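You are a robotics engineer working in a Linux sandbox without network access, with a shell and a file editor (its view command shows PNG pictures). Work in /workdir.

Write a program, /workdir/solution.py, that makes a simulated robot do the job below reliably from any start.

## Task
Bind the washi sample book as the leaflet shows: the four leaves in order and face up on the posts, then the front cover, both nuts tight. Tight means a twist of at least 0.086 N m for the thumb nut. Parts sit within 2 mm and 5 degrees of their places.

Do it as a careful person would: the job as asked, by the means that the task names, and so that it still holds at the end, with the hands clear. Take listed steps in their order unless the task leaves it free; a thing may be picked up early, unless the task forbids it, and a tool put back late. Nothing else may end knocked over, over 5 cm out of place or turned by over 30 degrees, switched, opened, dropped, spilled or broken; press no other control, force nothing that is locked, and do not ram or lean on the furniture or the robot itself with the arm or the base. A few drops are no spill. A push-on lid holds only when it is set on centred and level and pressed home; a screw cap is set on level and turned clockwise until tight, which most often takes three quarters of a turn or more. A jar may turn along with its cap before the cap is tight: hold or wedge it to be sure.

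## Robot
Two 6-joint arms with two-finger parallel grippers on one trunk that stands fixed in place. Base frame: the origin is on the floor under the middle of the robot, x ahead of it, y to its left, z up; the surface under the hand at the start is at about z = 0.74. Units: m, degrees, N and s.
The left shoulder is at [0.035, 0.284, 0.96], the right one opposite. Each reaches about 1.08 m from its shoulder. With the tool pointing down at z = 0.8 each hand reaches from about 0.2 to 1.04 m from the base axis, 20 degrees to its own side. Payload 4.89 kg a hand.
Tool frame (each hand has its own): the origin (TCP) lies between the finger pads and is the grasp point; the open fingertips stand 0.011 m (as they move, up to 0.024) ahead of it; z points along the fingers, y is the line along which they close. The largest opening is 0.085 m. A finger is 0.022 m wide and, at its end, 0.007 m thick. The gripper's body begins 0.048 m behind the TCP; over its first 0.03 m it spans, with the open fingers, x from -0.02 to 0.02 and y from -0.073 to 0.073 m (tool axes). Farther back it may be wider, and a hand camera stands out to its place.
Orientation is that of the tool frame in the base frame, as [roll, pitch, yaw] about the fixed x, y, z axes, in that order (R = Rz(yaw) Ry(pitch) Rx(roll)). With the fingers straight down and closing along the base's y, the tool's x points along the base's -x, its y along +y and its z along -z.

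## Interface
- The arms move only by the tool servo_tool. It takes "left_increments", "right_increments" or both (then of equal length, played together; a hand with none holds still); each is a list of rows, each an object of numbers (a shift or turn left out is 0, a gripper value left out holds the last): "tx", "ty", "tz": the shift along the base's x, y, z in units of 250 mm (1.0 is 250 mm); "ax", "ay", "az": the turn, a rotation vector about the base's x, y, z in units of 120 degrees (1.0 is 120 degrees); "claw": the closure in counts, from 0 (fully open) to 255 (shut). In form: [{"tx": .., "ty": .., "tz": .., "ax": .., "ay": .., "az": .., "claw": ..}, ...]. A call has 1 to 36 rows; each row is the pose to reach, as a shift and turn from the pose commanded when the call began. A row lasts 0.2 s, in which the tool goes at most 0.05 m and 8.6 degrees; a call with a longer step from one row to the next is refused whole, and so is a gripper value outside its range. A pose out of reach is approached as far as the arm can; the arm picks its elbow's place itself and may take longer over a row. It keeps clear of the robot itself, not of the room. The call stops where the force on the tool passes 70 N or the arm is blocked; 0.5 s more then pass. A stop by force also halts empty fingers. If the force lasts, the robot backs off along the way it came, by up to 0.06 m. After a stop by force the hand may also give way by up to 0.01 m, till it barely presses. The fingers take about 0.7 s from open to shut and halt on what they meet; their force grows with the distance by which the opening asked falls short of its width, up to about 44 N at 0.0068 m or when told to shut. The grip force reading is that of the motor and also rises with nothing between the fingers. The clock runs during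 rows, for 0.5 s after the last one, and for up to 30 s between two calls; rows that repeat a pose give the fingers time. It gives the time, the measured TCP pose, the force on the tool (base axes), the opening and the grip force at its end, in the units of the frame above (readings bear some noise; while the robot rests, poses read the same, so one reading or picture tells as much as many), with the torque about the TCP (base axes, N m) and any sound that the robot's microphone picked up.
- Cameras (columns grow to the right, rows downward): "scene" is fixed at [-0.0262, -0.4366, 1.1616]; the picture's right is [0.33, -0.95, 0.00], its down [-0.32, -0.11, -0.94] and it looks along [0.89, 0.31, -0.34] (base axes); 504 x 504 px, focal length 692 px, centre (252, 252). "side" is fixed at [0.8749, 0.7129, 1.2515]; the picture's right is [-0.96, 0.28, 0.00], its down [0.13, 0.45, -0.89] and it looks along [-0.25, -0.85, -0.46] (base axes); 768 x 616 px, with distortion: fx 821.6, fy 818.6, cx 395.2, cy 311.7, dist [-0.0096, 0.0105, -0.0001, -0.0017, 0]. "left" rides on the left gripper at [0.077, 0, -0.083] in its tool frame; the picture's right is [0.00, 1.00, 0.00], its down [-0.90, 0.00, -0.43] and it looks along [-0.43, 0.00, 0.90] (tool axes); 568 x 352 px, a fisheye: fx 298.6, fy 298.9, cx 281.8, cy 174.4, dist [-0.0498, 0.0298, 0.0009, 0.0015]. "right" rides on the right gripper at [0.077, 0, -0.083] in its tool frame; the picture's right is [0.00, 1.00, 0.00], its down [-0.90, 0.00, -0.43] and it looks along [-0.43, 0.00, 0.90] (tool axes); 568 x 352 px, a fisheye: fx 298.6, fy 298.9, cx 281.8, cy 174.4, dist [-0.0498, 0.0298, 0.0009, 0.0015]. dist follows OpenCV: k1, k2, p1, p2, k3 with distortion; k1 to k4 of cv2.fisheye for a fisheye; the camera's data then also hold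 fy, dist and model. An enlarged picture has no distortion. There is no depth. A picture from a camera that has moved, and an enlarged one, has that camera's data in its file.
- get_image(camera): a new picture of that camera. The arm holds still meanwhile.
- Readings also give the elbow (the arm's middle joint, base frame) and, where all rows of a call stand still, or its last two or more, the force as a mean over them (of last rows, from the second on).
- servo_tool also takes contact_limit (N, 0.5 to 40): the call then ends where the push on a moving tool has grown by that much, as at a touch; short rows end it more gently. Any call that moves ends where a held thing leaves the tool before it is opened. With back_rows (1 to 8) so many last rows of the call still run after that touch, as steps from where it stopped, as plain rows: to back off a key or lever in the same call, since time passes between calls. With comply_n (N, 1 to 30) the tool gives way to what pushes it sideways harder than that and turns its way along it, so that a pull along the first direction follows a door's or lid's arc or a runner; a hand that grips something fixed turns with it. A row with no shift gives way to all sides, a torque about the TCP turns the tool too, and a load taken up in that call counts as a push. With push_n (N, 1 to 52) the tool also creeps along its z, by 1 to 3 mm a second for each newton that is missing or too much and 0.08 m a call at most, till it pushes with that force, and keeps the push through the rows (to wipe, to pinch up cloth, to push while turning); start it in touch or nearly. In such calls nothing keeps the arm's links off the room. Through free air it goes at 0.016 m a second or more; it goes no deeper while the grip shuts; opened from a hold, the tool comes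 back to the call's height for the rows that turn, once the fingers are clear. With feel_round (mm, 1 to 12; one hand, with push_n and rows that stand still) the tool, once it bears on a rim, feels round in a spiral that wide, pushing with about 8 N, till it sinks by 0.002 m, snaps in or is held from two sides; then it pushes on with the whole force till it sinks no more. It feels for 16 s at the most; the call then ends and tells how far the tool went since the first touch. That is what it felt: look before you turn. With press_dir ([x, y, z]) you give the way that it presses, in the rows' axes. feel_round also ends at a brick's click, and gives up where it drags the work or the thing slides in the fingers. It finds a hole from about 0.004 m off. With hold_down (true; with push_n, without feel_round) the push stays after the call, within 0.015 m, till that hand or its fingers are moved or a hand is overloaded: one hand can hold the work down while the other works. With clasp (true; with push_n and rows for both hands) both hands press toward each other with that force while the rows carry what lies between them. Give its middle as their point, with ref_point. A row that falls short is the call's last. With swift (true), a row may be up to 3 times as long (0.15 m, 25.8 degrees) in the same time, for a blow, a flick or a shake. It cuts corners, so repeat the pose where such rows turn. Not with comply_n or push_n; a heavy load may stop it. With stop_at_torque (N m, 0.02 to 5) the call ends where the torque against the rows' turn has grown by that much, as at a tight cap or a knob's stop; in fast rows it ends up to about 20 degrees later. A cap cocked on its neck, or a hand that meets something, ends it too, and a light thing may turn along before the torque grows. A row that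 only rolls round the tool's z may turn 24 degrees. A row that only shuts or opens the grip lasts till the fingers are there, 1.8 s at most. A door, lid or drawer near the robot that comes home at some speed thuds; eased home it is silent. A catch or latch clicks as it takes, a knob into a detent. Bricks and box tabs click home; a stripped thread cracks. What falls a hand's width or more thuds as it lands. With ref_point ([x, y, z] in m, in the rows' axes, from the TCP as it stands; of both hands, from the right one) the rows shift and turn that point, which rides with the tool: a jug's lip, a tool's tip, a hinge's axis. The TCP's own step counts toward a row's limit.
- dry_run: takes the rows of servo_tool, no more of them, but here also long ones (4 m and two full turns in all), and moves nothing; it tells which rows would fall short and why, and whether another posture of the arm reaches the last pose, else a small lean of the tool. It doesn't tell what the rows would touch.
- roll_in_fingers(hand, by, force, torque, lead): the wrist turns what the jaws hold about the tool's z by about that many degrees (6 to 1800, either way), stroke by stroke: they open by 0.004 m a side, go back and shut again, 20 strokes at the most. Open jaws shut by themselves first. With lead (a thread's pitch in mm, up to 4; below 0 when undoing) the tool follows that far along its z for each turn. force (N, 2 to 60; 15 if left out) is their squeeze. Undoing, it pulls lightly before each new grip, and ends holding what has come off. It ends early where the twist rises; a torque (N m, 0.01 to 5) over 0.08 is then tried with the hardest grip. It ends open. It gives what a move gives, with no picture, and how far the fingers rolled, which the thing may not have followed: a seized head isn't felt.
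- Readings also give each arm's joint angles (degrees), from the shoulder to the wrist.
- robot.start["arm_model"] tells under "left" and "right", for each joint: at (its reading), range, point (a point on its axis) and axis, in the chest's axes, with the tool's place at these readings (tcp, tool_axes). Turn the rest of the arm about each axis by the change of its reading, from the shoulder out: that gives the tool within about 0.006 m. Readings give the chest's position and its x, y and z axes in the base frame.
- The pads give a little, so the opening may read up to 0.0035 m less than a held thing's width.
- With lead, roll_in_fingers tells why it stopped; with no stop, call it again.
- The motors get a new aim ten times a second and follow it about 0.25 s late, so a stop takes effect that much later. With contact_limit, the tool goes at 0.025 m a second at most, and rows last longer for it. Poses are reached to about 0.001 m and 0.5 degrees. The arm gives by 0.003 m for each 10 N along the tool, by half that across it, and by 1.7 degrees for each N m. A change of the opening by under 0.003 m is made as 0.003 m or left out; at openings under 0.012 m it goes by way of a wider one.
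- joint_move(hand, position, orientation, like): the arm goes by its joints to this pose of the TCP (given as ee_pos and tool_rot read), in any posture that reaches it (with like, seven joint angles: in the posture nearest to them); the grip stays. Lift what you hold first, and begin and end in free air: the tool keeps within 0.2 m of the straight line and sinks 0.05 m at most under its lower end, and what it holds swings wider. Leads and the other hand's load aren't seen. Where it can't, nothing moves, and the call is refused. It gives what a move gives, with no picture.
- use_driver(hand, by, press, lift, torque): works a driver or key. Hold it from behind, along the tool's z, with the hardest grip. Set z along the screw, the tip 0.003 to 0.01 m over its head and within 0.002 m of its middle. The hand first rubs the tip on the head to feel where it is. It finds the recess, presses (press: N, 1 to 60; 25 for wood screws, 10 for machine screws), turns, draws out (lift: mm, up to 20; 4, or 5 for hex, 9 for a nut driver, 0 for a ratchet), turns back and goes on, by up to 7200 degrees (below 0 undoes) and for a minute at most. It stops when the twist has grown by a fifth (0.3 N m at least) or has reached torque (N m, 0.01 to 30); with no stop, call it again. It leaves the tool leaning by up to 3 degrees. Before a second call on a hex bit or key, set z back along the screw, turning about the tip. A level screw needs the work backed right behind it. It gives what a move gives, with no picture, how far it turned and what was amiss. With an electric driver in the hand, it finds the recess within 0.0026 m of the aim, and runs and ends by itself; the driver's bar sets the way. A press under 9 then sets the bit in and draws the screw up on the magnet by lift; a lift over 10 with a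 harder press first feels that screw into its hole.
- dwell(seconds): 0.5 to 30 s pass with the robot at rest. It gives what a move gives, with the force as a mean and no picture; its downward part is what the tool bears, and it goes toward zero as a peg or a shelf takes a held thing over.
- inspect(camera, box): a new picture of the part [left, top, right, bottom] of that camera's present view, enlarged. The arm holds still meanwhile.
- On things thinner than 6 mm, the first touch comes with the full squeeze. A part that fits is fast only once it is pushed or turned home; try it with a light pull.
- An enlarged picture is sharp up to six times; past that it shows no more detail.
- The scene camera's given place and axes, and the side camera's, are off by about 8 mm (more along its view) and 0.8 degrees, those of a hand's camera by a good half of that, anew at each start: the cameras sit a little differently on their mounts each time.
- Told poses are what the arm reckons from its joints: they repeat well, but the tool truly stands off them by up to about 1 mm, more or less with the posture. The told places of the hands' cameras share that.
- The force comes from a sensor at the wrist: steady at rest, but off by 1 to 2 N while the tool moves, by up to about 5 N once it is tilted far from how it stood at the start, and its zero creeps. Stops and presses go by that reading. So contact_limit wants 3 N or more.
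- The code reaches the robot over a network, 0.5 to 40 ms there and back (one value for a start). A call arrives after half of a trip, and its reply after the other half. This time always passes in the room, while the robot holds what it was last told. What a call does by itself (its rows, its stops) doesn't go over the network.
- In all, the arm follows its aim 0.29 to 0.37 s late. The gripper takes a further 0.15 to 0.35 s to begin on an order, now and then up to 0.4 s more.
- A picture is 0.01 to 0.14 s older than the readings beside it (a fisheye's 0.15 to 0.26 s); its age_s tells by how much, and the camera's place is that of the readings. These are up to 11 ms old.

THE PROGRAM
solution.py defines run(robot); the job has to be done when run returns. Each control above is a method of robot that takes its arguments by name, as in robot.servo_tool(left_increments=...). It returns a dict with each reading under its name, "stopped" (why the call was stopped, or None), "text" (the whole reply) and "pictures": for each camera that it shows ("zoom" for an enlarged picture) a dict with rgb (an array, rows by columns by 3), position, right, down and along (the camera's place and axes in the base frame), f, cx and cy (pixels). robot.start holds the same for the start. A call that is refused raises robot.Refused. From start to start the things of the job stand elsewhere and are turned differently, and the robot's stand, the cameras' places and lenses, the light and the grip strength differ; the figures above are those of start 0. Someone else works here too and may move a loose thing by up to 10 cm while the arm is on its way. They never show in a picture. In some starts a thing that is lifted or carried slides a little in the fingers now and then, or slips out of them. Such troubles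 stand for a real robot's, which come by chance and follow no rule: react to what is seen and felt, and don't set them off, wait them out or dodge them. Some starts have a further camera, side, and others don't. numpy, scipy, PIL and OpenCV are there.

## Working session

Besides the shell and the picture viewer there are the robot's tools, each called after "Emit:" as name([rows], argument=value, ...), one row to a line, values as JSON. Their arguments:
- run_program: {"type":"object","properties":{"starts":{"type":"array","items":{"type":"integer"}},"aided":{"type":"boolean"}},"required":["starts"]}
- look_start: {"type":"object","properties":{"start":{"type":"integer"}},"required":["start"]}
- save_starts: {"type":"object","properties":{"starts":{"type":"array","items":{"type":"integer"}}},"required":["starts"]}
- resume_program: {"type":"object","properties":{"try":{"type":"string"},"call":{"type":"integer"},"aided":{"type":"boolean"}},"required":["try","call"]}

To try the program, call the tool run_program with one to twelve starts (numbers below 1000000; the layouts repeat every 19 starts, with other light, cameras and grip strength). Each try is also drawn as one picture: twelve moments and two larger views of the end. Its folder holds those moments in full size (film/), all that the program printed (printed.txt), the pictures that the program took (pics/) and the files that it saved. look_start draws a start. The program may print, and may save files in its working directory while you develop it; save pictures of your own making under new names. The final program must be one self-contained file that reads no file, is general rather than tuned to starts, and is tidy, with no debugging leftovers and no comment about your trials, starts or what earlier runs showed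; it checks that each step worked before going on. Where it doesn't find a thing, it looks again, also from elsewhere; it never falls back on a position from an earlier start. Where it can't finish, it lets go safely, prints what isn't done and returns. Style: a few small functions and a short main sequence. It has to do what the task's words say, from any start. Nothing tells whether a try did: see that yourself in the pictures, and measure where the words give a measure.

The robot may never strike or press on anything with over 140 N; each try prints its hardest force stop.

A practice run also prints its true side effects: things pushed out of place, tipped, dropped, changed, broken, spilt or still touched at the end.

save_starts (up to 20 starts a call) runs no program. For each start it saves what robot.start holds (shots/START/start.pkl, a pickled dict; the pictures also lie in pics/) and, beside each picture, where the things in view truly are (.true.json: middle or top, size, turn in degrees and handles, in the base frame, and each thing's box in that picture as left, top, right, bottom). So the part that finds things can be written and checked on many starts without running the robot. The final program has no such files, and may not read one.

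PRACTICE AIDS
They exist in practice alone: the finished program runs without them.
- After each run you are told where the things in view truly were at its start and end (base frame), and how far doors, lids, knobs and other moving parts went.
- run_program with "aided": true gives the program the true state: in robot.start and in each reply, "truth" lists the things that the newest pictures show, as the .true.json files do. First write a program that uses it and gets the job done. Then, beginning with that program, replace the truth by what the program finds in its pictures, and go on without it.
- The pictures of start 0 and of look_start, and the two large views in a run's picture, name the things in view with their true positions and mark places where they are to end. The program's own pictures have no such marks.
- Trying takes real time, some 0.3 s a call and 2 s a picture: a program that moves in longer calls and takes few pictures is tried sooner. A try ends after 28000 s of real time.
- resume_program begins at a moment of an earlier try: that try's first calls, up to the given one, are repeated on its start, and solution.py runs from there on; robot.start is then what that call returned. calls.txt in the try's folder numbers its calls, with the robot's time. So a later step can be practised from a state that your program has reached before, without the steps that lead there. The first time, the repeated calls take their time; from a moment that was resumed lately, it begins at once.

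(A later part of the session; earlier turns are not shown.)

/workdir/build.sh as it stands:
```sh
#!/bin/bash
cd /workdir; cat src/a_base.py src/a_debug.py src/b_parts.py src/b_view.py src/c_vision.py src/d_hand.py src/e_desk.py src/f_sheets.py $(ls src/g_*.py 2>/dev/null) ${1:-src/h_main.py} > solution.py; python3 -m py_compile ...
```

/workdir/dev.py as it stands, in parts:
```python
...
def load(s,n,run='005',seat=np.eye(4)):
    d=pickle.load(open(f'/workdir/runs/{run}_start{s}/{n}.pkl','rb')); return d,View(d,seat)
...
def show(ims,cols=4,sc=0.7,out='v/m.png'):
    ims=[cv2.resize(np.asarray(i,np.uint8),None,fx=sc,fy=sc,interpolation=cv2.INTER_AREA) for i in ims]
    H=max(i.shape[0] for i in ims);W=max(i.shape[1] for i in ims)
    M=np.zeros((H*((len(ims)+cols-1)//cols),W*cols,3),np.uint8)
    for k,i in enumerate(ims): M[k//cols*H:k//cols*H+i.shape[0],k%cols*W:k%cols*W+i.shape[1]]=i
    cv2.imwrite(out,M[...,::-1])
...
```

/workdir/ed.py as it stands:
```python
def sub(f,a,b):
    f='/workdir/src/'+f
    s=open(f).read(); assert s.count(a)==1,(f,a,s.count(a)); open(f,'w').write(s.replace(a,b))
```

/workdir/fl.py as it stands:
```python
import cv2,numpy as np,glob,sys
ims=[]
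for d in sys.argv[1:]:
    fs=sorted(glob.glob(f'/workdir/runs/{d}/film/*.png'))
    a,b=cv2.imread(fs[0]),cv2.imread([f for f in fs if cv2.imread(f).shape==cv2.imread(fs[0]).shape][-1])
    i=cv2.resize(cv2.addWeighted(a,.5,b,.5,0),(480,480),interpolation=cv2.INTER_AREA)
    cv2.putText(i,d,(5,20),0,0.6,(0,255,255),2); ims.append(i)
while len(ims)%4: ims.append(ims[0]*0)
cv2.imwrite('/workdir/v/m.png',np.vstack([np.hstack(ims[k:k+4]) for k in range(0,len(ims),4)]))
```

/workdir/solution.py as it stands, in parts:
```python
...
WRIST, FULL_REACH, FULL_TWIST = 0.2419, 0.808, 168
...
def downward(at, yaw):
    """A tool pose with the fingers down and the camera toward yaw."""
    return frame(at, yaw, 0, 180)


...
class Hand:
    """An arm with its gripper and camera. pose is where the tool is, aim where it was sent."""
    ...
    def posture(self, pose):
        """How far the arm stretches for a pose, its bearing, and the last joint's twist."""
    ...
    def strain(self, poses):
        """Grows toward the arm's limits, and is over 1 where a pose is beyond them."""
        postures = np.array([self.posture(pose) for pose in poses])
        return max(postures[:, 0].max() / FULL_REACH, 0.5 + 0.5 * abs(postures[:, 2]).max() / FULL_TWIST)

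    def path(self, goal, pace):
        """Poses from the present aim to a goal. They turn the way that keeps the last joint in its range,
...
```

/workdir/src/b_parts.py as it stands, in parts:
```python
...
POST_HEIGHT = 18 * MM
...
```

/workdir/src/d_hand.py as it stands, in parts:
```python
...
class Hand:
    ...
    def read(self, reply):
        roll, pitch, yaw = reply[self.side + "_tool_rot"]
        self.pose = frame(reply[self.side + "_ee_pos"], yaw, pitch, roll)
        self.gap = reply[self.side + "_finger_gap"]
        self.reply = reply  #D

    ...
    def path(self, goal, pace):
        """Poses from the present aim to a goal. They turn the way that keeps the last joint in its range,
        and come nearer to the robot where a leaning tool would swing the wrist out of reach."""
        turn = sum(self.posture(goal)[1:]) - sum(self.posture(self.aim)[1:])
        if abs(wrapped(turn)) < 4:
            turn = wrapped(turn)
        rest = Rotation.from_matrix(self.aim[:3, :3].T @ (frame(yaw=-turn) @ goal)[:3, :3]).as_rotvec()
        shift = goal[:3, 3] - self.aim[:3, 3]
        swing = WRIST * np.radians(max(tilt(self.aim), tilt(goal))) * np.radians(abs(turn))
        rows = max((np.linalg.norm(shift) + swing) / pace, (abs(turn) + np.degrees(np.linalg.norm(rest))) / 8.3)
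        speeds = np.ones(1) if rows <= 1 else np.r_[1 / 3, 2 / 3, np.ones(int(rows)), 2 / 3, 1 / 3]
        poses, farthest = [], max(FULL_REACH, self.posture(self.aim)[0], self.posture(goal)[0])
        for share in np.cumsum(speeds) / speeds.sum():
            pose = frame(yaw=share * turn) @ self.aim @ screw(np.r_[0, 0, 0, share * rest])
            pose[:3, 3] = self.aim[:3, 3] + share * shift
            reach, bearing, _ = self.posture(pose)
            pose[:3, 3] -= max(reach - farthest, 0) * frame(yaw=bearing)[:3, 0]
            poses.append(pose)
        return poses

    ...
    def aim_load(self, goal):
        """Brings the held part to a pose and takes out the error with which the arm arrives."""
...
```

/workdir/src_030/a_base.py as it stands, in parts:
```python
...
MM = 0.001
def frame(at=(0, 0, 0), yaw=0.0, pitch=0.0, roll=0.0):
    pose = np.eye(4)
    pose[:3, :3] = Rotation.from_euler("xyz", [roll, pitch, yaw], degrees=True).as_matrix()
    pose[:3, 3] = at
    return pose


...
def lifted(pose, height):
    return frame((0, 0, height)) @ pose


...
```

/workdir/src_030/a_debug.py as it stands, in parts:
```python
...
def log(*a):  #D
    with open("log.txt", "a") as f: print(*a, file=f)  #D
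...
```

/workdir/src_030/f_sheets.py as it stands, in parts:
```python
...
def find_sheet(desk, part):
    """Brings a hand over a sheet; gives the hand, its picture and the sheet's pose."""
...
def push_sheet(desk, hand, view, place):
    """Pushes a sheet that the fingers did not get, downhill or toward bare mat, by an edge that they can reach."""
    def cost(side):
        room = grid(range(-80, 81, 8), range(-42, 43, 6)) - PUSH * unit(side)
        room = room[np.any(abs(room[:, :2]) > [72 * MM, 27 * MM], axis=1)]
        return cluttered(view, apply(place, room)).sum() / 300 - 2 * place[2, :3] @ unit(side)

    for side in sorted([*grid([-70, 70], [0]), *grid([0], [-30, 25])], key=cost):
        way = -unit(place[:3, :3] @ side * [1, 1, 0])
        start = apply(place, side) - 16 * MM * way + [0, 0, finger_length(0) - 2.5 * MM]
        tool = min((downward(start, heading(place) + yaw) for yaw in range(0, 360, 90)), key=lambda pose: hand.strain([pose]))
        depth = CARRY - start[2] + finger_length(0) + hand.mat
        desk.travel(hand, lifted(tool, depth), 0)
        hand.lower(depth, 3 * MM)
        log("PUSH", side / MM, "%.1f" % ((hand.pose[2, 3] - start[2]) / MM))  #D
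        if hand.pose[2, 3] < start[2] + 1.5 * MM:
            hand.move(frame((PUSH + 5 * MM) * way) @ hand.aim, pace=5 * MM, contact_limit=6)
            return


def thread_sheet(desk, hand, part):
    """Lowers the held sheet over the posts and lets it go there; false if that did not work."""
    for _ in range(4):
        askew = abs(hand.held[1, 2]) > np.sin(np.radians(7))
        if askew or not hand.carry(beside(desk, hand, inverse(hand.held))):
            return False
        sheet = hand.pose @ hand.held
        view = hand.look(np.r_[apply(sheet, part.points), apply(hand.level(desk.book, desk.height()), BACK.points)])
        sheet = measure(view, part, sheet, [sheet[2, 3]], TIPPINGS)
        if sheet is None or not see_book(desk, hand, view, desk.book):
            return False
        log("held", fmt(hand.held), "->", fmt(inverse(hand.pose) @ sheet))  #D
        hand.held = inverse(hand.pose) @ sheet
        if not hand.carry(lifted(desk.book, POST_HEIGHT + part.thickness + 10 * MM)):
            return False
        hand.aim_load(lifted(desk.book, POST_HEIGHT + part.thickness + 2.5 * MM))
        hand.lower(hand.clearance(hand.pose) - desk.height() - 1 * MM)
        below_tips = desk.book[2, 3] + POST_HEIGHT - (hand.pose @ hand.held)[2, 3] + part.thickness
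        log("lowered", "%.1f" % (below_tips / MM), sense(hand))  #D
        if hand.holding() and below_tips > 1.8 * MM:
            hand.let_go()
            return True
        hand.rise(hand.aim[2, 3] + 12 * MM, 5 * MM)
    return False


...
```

```bash
cd /workdir && grep -n "pic.*find_sheet\|^plan\|PUSH\|measure blue\|gripped" runs/031_start33/log.txt | head -40 | cut -c1-170; python3 - <<'P'
from dev import *
fs=sorted(glob.glob('/workdir/runs/031_start33/p*find_sheet.pkl'))[1:7]
ims=[]
for f in fs:
    i=np.asarray(pickle.load(open(f,'rb'))['rgb']); ims.append(cv2.resize(i,None,fx=400/i.shape[0],fy=400/i.shape[0]))
show(ims,3,1.0)
P
```

```text
25:  pic 10 find_sheet left 75.4 land [-0.09  0.68 -0.2 ]
26:  measure blue leaf (887.2 193.8 763.9 yaw -133.03 tilt 0.07) [1.   1.   1.   1.   1.   0.75] like 0.90 True
29:gripped sheet 0.0 F [0.1, 0.2, 1.2] T [-0.03, 0.01, 0.01] gap 0.0500 grip 17.1
31:  measure blue leaf (735.1 -8.3 784.2 yaw -7.47 tilt 0.13) [0.86 0.86 1.   1.   0.5  1.  ] like 0.79 True
47:  pic 15 find_sheet left 117.8 land [-0.28 -0.15 -0.1 ]
48:  measure blue leaf (730.4 23.4 751.7 yaw -7.18 tilt 3.90) [1. 1. 1. 1. 1. 1.] like 0.81 True
50:plan blue leaf left 180 18 0 4.42 [0.6 0.6 0.6 0.6 0.6 0.6]
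52:gripped sheet -3.3 F [0.1, 1.6, 3.8] T [0.1, 0.02, 0.03] gap 0.0467 grip 1.6
53:PUSH [ 0. 25.  0.] -0.1
63:  pic 18 find_sheet left 165.6 land [-0.24 -0.08 -0.3 ]
64:  measure blue leaf (729.1 9.9 749.9 yaw -6.62 tilt 0.19) [1.   1.   1.   1.   0.75 0.92] like 0.81 True
66:plan blue leaf left 180 18 0 4.42 [0.55 0.6  0.6  0.6  0.6  0.6 ]
68:gripped sheet -2.8 F [0.1, 1.4, 3.2] T [0.08, -0.09, 0.0] gap 0.0472 grip 1.2
70:PUSH [ 0. 25.  0.] 3.2
71:PUSH [-70.   0.   0.] 0.2
82:  pic 21 find_sheet left 209.6 land [-0.22 -0.42 -0.3 ]
83:  measure blue leaf (729.6 9.4 749.9 yaw -6.79 tilt 0.19) [1.   1.   1.   1.   0.83 0.92] like 0.81 True
85:plan blue leaf left 180 18 0 4.42 [0.6 0.6 0.6 0.6 0.6 0.6]
87:gripped sheet -2.4 F [0.8, 1.8, 3.2] T [0.06, 0.02, 0.04] gap 0.0476 grip 1.0
89:PUSH [ 0. 25.  0.] 2.9
90:PUSH [-70.   0.   0.] 0.2
101:  pic 24 find_sheet left 261.4 land [-1.58 -0.52 -1.8 ]
102:  measure blue leaf (729.5 9.3 749.9 yaw -6.88 tilt 0.26) [1.   1.   1.   1.   0.83 0.83] like 0.81 True
104:plan blue leaf left 180 18 0 4.42 [0.6 0.6 0.6 0.6 0.6 0.6]
106:gripped sheet -3.3 F [-0.2, 0.8, 2.9] T [0.08, -0.13, 0.0] gap 0.0467 grip 0.8
108:PUSH [ 0. 25.  0.] 3.3
109:PUSH [-70.   0.   0.] 0.1
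120:  pic 27 find_sheet left 303.6 land [ 0.32 -0.21 -0.6 ]
121:  measure blue leaf (729.2 9.3 749.6 yaw -6.90 tilt 0.19) [1.   1.   1.   1.   1.   0.83] like 0.83 True
123:plan blue leaf left 180 18 0 3.79 [0.47 0.47 0.47 0.47 0.47 0.47]
125:gripped sheet -2.8 F [0.9, -0.5, 1.8] T [-0.02, 0.06, 0.0] gap 0.0472 grip 0.5
127:PUSH [ 0. 25.  0.] 3.3
128:PUSH [-70.   0.   0.] 0.5
141:  pic 31 find_sheet left 358.1 land [-0.58 -0.07 -1.  ]
142:  measure blue leaf (729.4 9.4 749.8 yaw -6.97 tilt 0.18) [1.   1.   1.   1.   1.   0.83] like 0.87 True
144:plan blue leaf left 180 18 13 2.76 [0.39 0.35 0.35 0.35 0.3  0.24]
146:gripped sheet 0.0 F [-1.0, 0.5, 4.1] T [0.05, 0.05, -0.01] gap 0.0500 grip 12.6
148:  measure blue leaf (731.8 -3.4 784.0 yaw -4.59 tilt 0.32) [0.9  0.73 1.   1.   0.75 1.  ] like 0.86 True
158:  measure blue leaf (722.7 77.1 752.2 yaw -4.09 tilt 0.00) [1.   1.   1.   1.   0.83 0.67] like 0.89 True
162:  pic 34 find_sheet left 390.3 land [-0.68 -0.82 -0.4 ]
```

View /workdir/v/m.png

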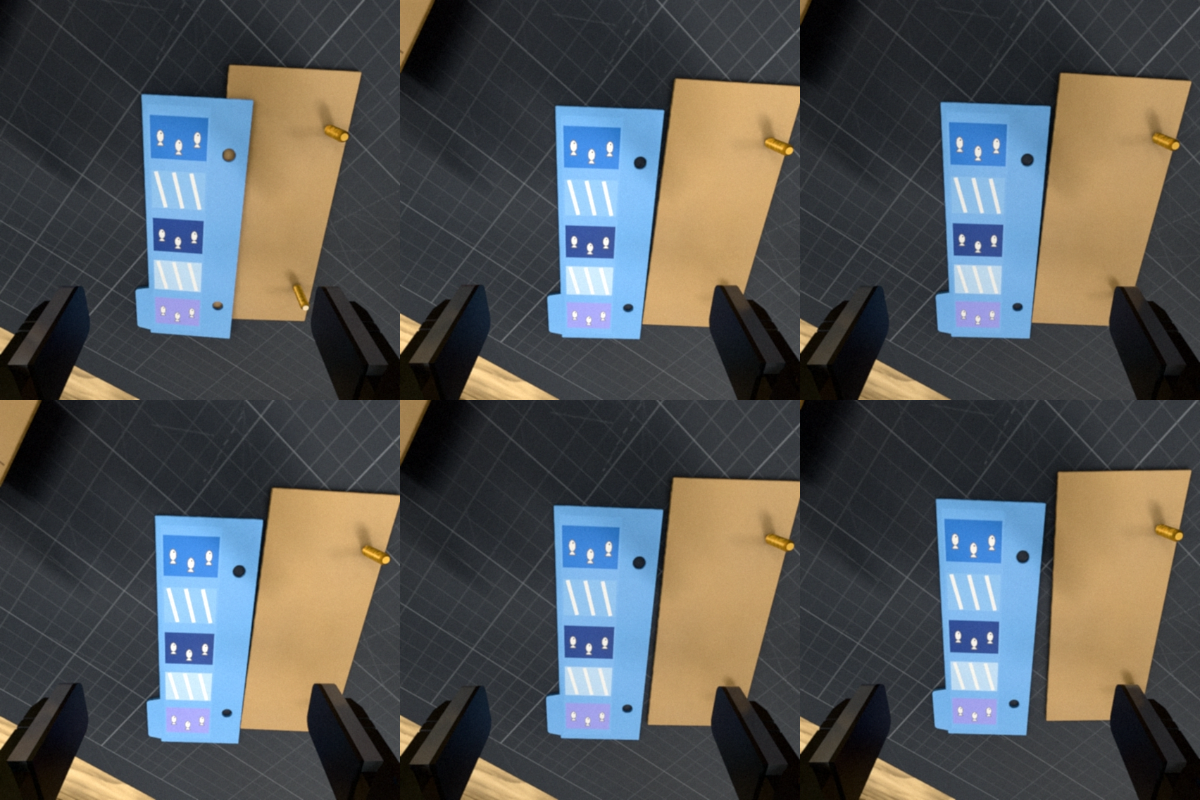

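```bash
cd /workdir && sed -n '30,135p' runs/031_start33/log.txt | grep -v '^spot\|  post\|preplan\|on stack' | sed 's/the force on the tool changed.*off \[/touch off [/' | cut -c1-200; grep -h -A3 "^PUSH" runs/02*/log.txt runs/030*/log.txt | sed 's/the force on the tool changed.*off \[/touch off [/' | grep -v "pic\|measure\|^--" | cut -c1-170 | head -70
```

```text
  pic 11 thread_sheet left 88.3 land [-0.22  0.32  0.09]
  measure blue leaf (735.1 -8.3 784.2 yaw -7.47 tilt 0.13) [0.86 0.86 1.   1.   0.5  1.  ] like 0.79 True
  measure back cover (723.2 70.8 750.8 yaw -7.65 tilt 0.00) [0.9  0.8  0.64 1.  ] like 0.88 True
  book (722.8 71.8 750.8 yaw -7.45 tilt 0.00) -> (723.4 71.0 750.8 yaw -7.70 tilt 0.00)
held (-0.5 -0.1 16.6 yaw -179.97 tilt 0.20) -> (-0.5 -0.1 17.0 yaw 179.97 tilt 0.14)
   STOP left 90.4 stopped in row 6 (left hand): the held thing left the tool; the commanded pose is now the measured one off [ 0.78 -3.54  0.5 ] F [-0.6, -0.1, 0.0] T [0.03, -0.09, 0.0] gap 0.0464 gri
RECOVER
  pic 12 check_book left 95.2 land [ 0.11 -0.04 -0.3 ]
  measure back cover (722.5 81.1 751.3 yaw -5.32 tilt 0.00) [0.01 0.16 0.   0.11] like 0.55 False
  pic 13 survey right 103.3 land [ 0.1  0.7 -0.2]
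  pic 14 survey left 112.4 land [-0.6 -0.3 -0.4]
  pic 15 find_sheet left 117.8 land [-0.28 -0.15 -0.1 ]
  measure blue leaf (730.4 23.4 751.7 yaw -7.18 tilt 3.90) [1. 1. 1. 1. 1. 1.] like 0.81 True
plan blue leaf left 180 18 0 4.42 [0.6 0.6 0.6 0.6 0.6 0.6]
   STOP left 123.2 stopped in row 10 (left hand): touch off [-0.26 -0.53  4.07] F [1.0, 1.2, 0.9] T [-0.09, 0.12, 0.07] gap 0.0576 grip 0.1
gripped sheet -3.3 F [0.1, 1.6, 3.8] T [0.1, 0.02, 0.03] gap 0.0467 grip 1.6
PUSH [ 0. 25.  0.] -0.1
RECOVER
  pic 16 check_book left 147.3 land [ 0.21  0.36 -0.2 ]
  measure back cover (722.9 70.9 750.6 yaw -7.73 tilt 0.00) [0.97 0.96 1.   1.  ] like 0.78 True
  book (723.4 71.0 750.8 yaw -7.70 tilt 0.00) -> (722.9 70.9 750.6 yaw -7.89 tilt 0.00)
  pic 17 survey right 156.4 land [-0.1  1.4  0.1]
  pic 18 find_sheet left 165.6 land [-0.24 -0.08 -0.3 ]
  measure blue leaf (729.1 9.9 749.9 yaw -6.62 tilt 0.19) [1.   1.   1.   1.   0.75 0.92] like 0.81 True
plan blue leaf left 180 18 0 4.42 [0.55 0.6  0.6  0.6  0.6  0.6 ]
   STOP left 170.9 stopped in row 10 (left hand): touch off [-0.72 -0.2   4.23] F [0.6, 0.3, 1.6] T [0.01, -0.03, 0.01] gap 0.0568 grip 0.2
gripped sheet -2.8 F [0.1, 1.4, 3.2] T [0.08, -0.09, 0.0] gap 0.0472 grip 1.2
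   STOP left 183.6 stopped in row 15 (left hand): touch off [-0.24  0.12  3.19] F [0.2, 0.2, 1.0] T [-0.01, 0.0, 0.02] gap 0.0000 grip 20.7
PUSH [ 0. 25.  0.] 3.2
PUSH [-70.   0.   0.] 0.2
   STOP left 192.0 stopped in row 5 (left hand): touch off [-32.32   4.24   0.09] F [0.7, -0.2, 0.9] T [0.04, 0.09, 0.0] gap 0.0000 grip 23.8
RECOVER
  pic 19 check_book left 199.8 land [-0.53 -0.62 -0.4 ]
  measure back cover (722.9 70.3 750.7 yaw -7.80 tilt 0.00) [0.97 0.86 1.   1.  ] like 0.78 True
  book (722.9 70.9 750.6 yaw -7.89 tilt 0.00) -> (723.0 70.2 750.7 yaw -7.82 tilt 0.00)
  pic 20 survey left 204.9 land [-0.3 -0.1 -0.4]
  pic 21 find_sheet left 209.6 land [-0.22 -0.42 -0.3 ]
  measure blue leaf (729.6 9.4 749.9 yaw -6.79 tilt 0.19) [1.   1.   1.   1.   0.83 0.92] like 0.81 True
plan blue leaf left 180 18 0 4.42 [0.6 0.6 0.6 0.6 0.6 0.6]
   STOP left 215.0 stopped in row 10 (left hand): touch off [-0.43 -0.26  4.04] F [0.8, 0.1, 1.2] T [0.09, 0.05, 0.01] gap 0.0572 grip 0.5
gripped sheet -2.4 F [0.8, 1.8, 3.2] T [0.06, 0.02, 0.04] gap 0.0476 grip 1.0
   STOP left 227.6 stopped in row 14 (left hand): touch off [-0.67 -0.65  2.9 ] F [0.3, -0.1, 1.5] T [0.02, 0.02, 0.02] gap 0.0000 grip 21.5
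PUSH [ 0. 25.  0.] 2.9
PUSH [-70.   0.   0.] 0.2
   STOP left 236.2 stopped in row 6 (left hand): touch off [-27.55   3.13   2.  ] F [3.4, -0.3, 4.7] T [-0.05, 0.07, 0.0] gap 0.0000 grip 24.8
RECOVER
  pic 22 check_book left 244.1 land [-1.23  0.09 -1.8 ]
  measure back cover (723.2 70.3 750.4 yaw -7.76 tilt 0.00) [0.97 0.88 1.   1.  ] like 0.78 True
  book (723.0 70.2 750.7 yaw -7.82 tilt 0.00) -> (723.2 70.4 750.4 yaw -7.97 tilt 0.00)
  pic 23 survey right 252.8 land [0.1 1.4 0.3]
  pic 24 find_sheet left 261.4 land [-1.58 -0.52 -1.8 ]
  measure blue leaf (729.5 9.3 749.9 yaw -6.88 tilt 0.26) [1.   1.   1.   1.   0.83 0.83] like 0.81 True
plan blue leaf left 180 18 0 4.42 [0.6 0.6 0.6 0.6 0.6 0.6]
   STOP left 266.6 stopped in row 9 (left hand): touch off [-1.79 -0.56  4.33] F [-0.1, 0.2, 1.1] T [0.04, -0.09, 0.01] gap 0.0572 grip 0.5
gripped sheet -3.3 F [-0.2, 0.8, 2.9] T [0.08, -0.13, 0.0] gap 0.0467 grip 0.8
   STOP left 279.4 stopped in row 14 (left hand): touch off [-1.7  -0.15  3.3 ] F [0.0, -0.4, 0.4] T [0.05, -0.01, 0.0] gap 0.0000 grip 20.6
PUSH [ 0. 25.  0.] 3.3
PUSH [-70.   0.   0.] 0.1
   STOP left 287.8 stopped in row 5 (left hand): touch off [-35.22   4.24   0.3 ] F [-0.4, -0.4, -0.1] T [0.06, -0.05, 0.0] gap 0.0000 grip 22.8
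RECOVER
  pic 25 check_book left 295.6 land [-0.44 -0.32 -0.8 ]
  measure back cover (722.5 72.4 750.1 yaw -6.35 tilt 0.00) [0.97 1.   1.   1.  ] like 0.82 True
  book (723.2 70.4 750.4 yaw -7.97 tilt 0.00) -> (722.5 72.6 750.1 yaw -6.55 tilt 0.00)
  pic 26 survey left 299.1 land [ 0.2 -0.1 -0.2]
  pic 27 find_sheet left 303.6 land [ 0.32 -0.21 -0.6 ]
  measure blue leaf (729.2 9.3 749.6 yaw -6.90 tilt 0.19) [1.   1.   1.   1.   1.   0.83] like 0.83 True
plan blue leaf left 180 18 0 3.79 [0.47 0.47 0.47 0.47 0.47 0.47]
   STOP left 308.8 stopped in row 10 (left hand): touch off [-0.12 -0.39  4.64] F [1.0, 0.2, 0.9] T [-0.03, 0.05, 0.0] gap 0.0572 grip 0.3
gripped sheet -2.8 F [0.9, -0.5, 1.8] T [-0.02, 0.06, 0.0] gap 0.0472 grip 0.5
   STOP left 321.1 stopped in row 14 (left hand): touch off [ 0.06 -0.88  3.3 ] F [1.0, -0.3, 1.7] T [0.06, 0.16, 0.0] gap 0.0000 grip 21.0
PUSH [ 0. 25.  0.] 3.3
PUSH [-70.   0.   0.] 0.5
   STOP left 329.3 stopped in row 4 (left hand): touch off [-36.35   4.1    0.6 ] F [0.4, -0.5, 0.7] T [0.05, 0.0, -0.01] gap 0.0000 grip 24.7
RECOVER
  pic 28 check_book left 337.1 land [-0.69 -0.29 -0.5 ]
  measure back cover (722.4 76.5 750.4 yaw -3.95 tilt 0.00) [0.96 1.   1.   1.  ] like 0.91 True
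  book (722.5 72.6 750.1 yaw -6.55 tilt 0.00) -> (722.4 76.6 750.4 yaw -4.04 tilt 0.00)
PUSH [ 0. 25.  0.] -0.2
RECOVER
PUSH [ 0. 25.  0.] 3.3
PUSH [-70.   0.   0.] 0.3
RECOVER
PUSH [ 0. 25.  0.] 3.2
PUSH [-70.   0.   0.] -0.0
RECOVER
PUSH [ 0. 25.  0.] 0.6
RECOVER
PUSH [ 0. 25.  0.] 0.3
RECOVER
PUSH [ 0. 25.  0.] 4.2
PUSH [70.  0.  0.] 0.3
RECOVER
PUSH [70.  0.  0.] 0.0
RECOVER
PUSH [-70.   0.   0.] 0.0
RECOVER
PUSH [70.  0.  0.] 0.2
RECOVER
PUSH [  0. -30.   0.] 0.4
RECOVER
```

```bash
cd /workdir && python3 - <<'P'
import glob,re,numpy as np
rows=[]
for f in sorted(glob.glob('runs/03[01]*/log.txt')):
    L=open(f).read().split('\n'); aims=[];stop=None;book=None;held=None
    for l in L:
        if l.startswith('held'): aims=[];stop=None; held=l
        if l.startswith('  book'): book=float(re.findall(r'yaw (-?[\d.]+)',l)[-1])
        if l.startswith('   aim'): aims.append([float(x) for x in re.findall(r'-?\d+\.\d*',l)])
        if 'STOP' in l and 'off [' in l: stop=np.array(l.split('off [')[1].split(']')[0].split(),float); side=l.split()[1]
        if l.startswith('lowered') and aims:
            rows.append((f.split('/')[1],float(l.split()[1]),len(aims),aims[-1],book,stop,held))
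print(len(rows))
def res(r):
    e=np.array(r[3][:2]); a=np.radians(r[4]); y=np.radians(r[3][3])
    ey=-e[0]*np.sin(a)+e[1]*np.cos(a); ex=e[0]*np.cos(a)+e[1]*np.sin(a)
    return ex,ey,np.hypot(ex,abs(ey)+45*abs(y))
for r in rows:
    if r[1]<4.5: print(r[0],r[1],r[2],r[3],'res %.2f %.2f  %.2f'%res(r),r[5],r[6][-38:])
ok=np.array([res(r)[2] for r in rows if r[1]>=4.5]); print(len(ok),np.percentile(ok,[10,50,75,90,100]))
print(np.percentile([abs(r[3][3]) for r in rows],[50,75,90]))
P
```

```text
117
030_start20 1.4 3 [-0.11, -0.64, 0.17, 0.03] res 0.64 0.10  0.65 [0.33 0.01 8.97] (12.7 -0.3 16.6 yaw -179.84 tilt 0.35)
030_start22 1.1 1 [0.35, 0.15, -0.06, -0.13] res 0.31 0.22  0.45 [-0.39 -0.07  6.66] -> (-0.7 0.0 16.2 yaw -0.28 tilt 0.16)
030_start23 1.4 1 [0.15, 0.06, 0.11, -0.07] res 0.15 0.07  0.19 [ 0.2   0.12 10.45]  (-37.3 -2.5 33.2 yaw 3.21 tilt 17.68)
030_start23 4.0 1 [-0.07, 0.28, -0.26, -0.1] res -0.09 0.27  0.36 None  (26.1 -0.1 14.1 yaw 179.54 tilt 4.90)
030_start24 -0.2 3 [-0.11, 0.57, 0.07, -0.01] res -0.33 -0.48  0.59 [ 0.45  0.25 14.45]  -> (0.7 0.3 16.4 yaw -0.17 tilt 0.42)
030_start24 0.4 1 [-0.38, -0.2, 0.26, 0.27] res 0.41 -0.13  0.53 [0.3  0.46 9.89] -> (-12.1 0.3 16.1 yaw 0.09 tilt 0.24)
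030_start24 0.6 1 [-0.17, -0.37, -0.43, 0.34] res 0.38 0.14  0.56 [ 0.17  0.32 10.27] -> (-12.1 0.2 16.1 yaw 0.06 tilt 0.28)
030_start27 2.4 2 [0.08, -0.31, -0.09, -0.22] res 0.17 0.27  0.47 [-0.64 -0.04  6.55] -> (-0.1 0.2 17.2 yaw -0.22 tilt 0.15)
031_start32 0.7 1 [-0.06, -0.13, 0.24, -0.05] res 0.02 0.14  0.18 [ 0.15 -0.04 13.52]  -> (0.2 0.5 16.6 yaw -0.19 tilt 0.25)
031_start32 0.6 1 [-0.42, 0.17, -0.26, -0.04] res 0.45 -0.06  0.46 [ 0.23 -0.31 14.02]  -> (0.3 0.5 16.6 yaw -0.19 tilt 0.34)
031_start32 0.4 2 [0.09, 0.47, 0.38, -0.48] res 0.03 -0.48  0.86 [-0.27  0.73  8.98] > (-12.5 -0.2 16.1 yaw 0.00 tilt 0.22)
031_start32 0.4 3 [0.15, 0.46, -0.48, -0.46] res -0.03 -0.48  0.84 [-0.05  1.29  9.73]  (-12.5 -0.1 16.1 yaw -0.01 tilt 0.24)
031_start32 0.6 2 [-0.18, 0.01, 0.07, -0.38] res 0.18 0.04  0.38 [0.05 0.69 8.96]  (-12.5 -0.1 16.1 yaw -0.03 tilt 0.34)
031_start32 0.6 2 [-0.07, 0.32, -0.38, -0.4] res 0.15 -0.29  0.62 [0.32 1.06 9.2 ]  (-12.5 -0.1 16.0 yaw -0.05 tilt 0.36)
031_start35 1.2 3 [0.65, 0.03, -0.66, -0.11] res 0.38 -0.53  0.72 None  (-0.4 0.0 13.3 yaw -179.79 tilt 9.07)
031_start36 1.3 1 [-0.03, -0.39, -0.05, 0.15] res 0.34 0.20  0.46 [-0.03  0.21 11.6 ] -> (13.5 0.3 16.5 yaw -0.10 tilt 0.15)
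031_start36 1.7 3 [-0.49, -0.93, 0.26, -0.47] res 1.04 0.13  1.16 [0.04 0.07 8.61] -> (-13.3 0.3 15.6 yaw 0.19 tilt 0.12)
031_start38 2.0 3 [-0.19, -0.34, 0.38, 0.15] res -0.26 0.29  0.48 [0.04 0.76 4.46] -> (0.0 0.0 15.5 yaw 179.97 tilt 0.28)
99 [  0.26517577   0.45581166   0.58390304   0.75749056 123.03130226]
[0.14  0.25  0.368]
```

```bash
cd /workdir && python3 - <<'P'
from ed import sub
sub('f_sheets.py','pace=5 * MM, contact_limit=6)','pace=5 * MM, contact_limit=15)')
sub('f_sheets.py','''    for _ in range(4):
        askew''','''    for nudge in (0, 0, 0.7 * MM, -0.7 * MM):
        askew''')
sub('f_sheets.py','hand.aim_load(lifted(desk.book, POST_HEIGHT + part.thickness + 2.5 * MM))','hand.aim_load(desk.book @ frame((0, nudge, POST_HEIGHT + part.thickness + 2.5 * MM)))')
P
./build.sh; python3 fl.py $(cd runs; ls -d 030_* 017_start1[0-7])
```

```text
1176 solution.py
```

View /workdir/v/m.png

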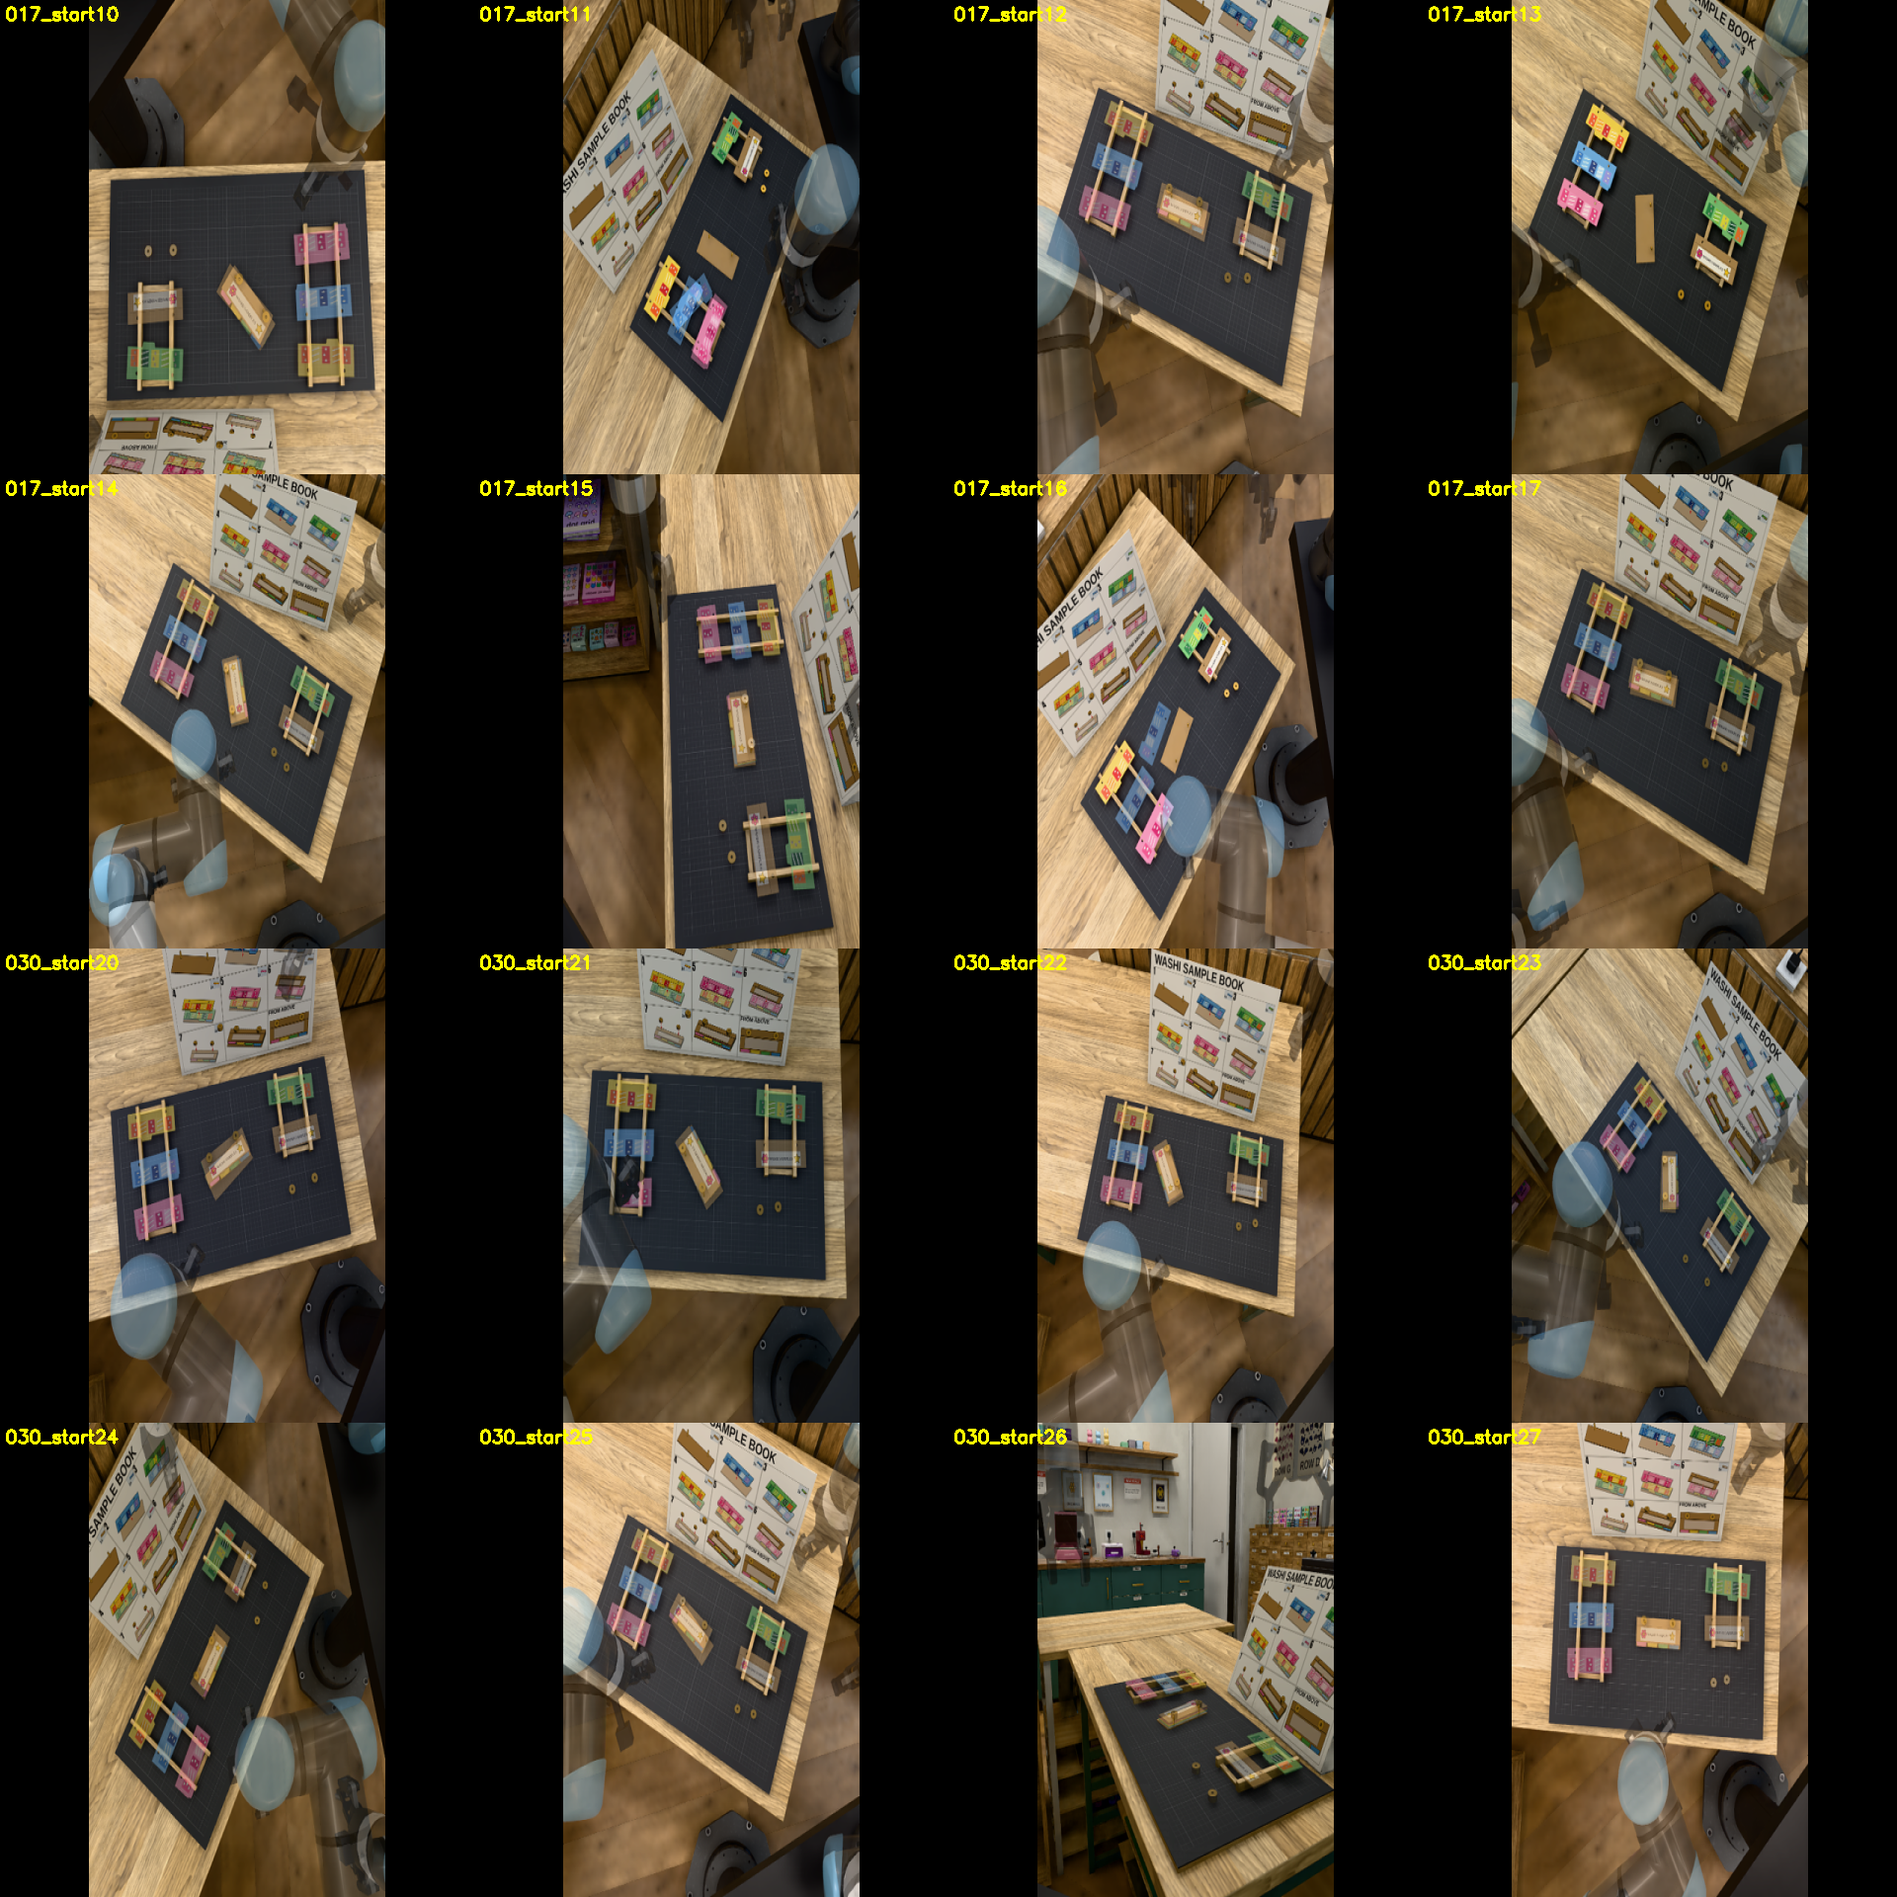

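```bash
cd /workdir && cat > t13.py <<'P'
import numpy as np, solution as S
from solution import *
rng=np.random.default_rng(0)
h=Hand.__new__(Hand)
worst=[0,0,0]; n=0
while n<3000:
    h.side=rng.choice(['left','right'])
    def rnd():
        while True:
            p=downward((rng.uniform(.35,1.0),rng.uniform(-.4,.4),rng.uniform(.78,1.0)),rng.uniform(-180,180))@frame(pitch=rng.choice([0,0,12,18,25,30,-30,50]))
            if h.strain([p])<1.05: return p
    h.aim=rnd(); goal=rnd()
    if rng.random()<.3: goal[:3,3]=h.aim[:3,3]+rng.normal(size=3)*.02
    ps=[h.aim]+h.path(goal,0.045); n+=1
    assert np.allclose(ps[-1],goal,atol=1e-6)
    st=max(np.linalg.norm(a[:3,3]-b[:3,3]) for a,b in zip(ps,ps[1:]))
    an=max(np.degrees(Rotation.from_matrix(a[:3,:3].T@b[:3,:3]).magnitude()) for a,b in zip(ps,ps[1:]))
    over=max(h.posture(p)[0] for p in ps)-max(FULL_REACH,h.posture(ps[0])[0],h.posture(ps[-1])[0])
    worst=np.maximum(worst,[st,an,over])
print(worst*[1000,1,1000])
P
python3 t13.py
```

```text
[41.68  8.1  11.56]
```

```bash
cd /workdir && python3 - <<'P'
from ed import sub
sub('d_hand.py','pose[:3, 3] -= max(reach - farthest, 0)','pose[:3, 3] -= 1.2 * max(reach - farthest, 0)')
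P
./build.sh; python3 t13.py
```

```text
1176 solution.py
[41.68  8.1   0.  ]
```

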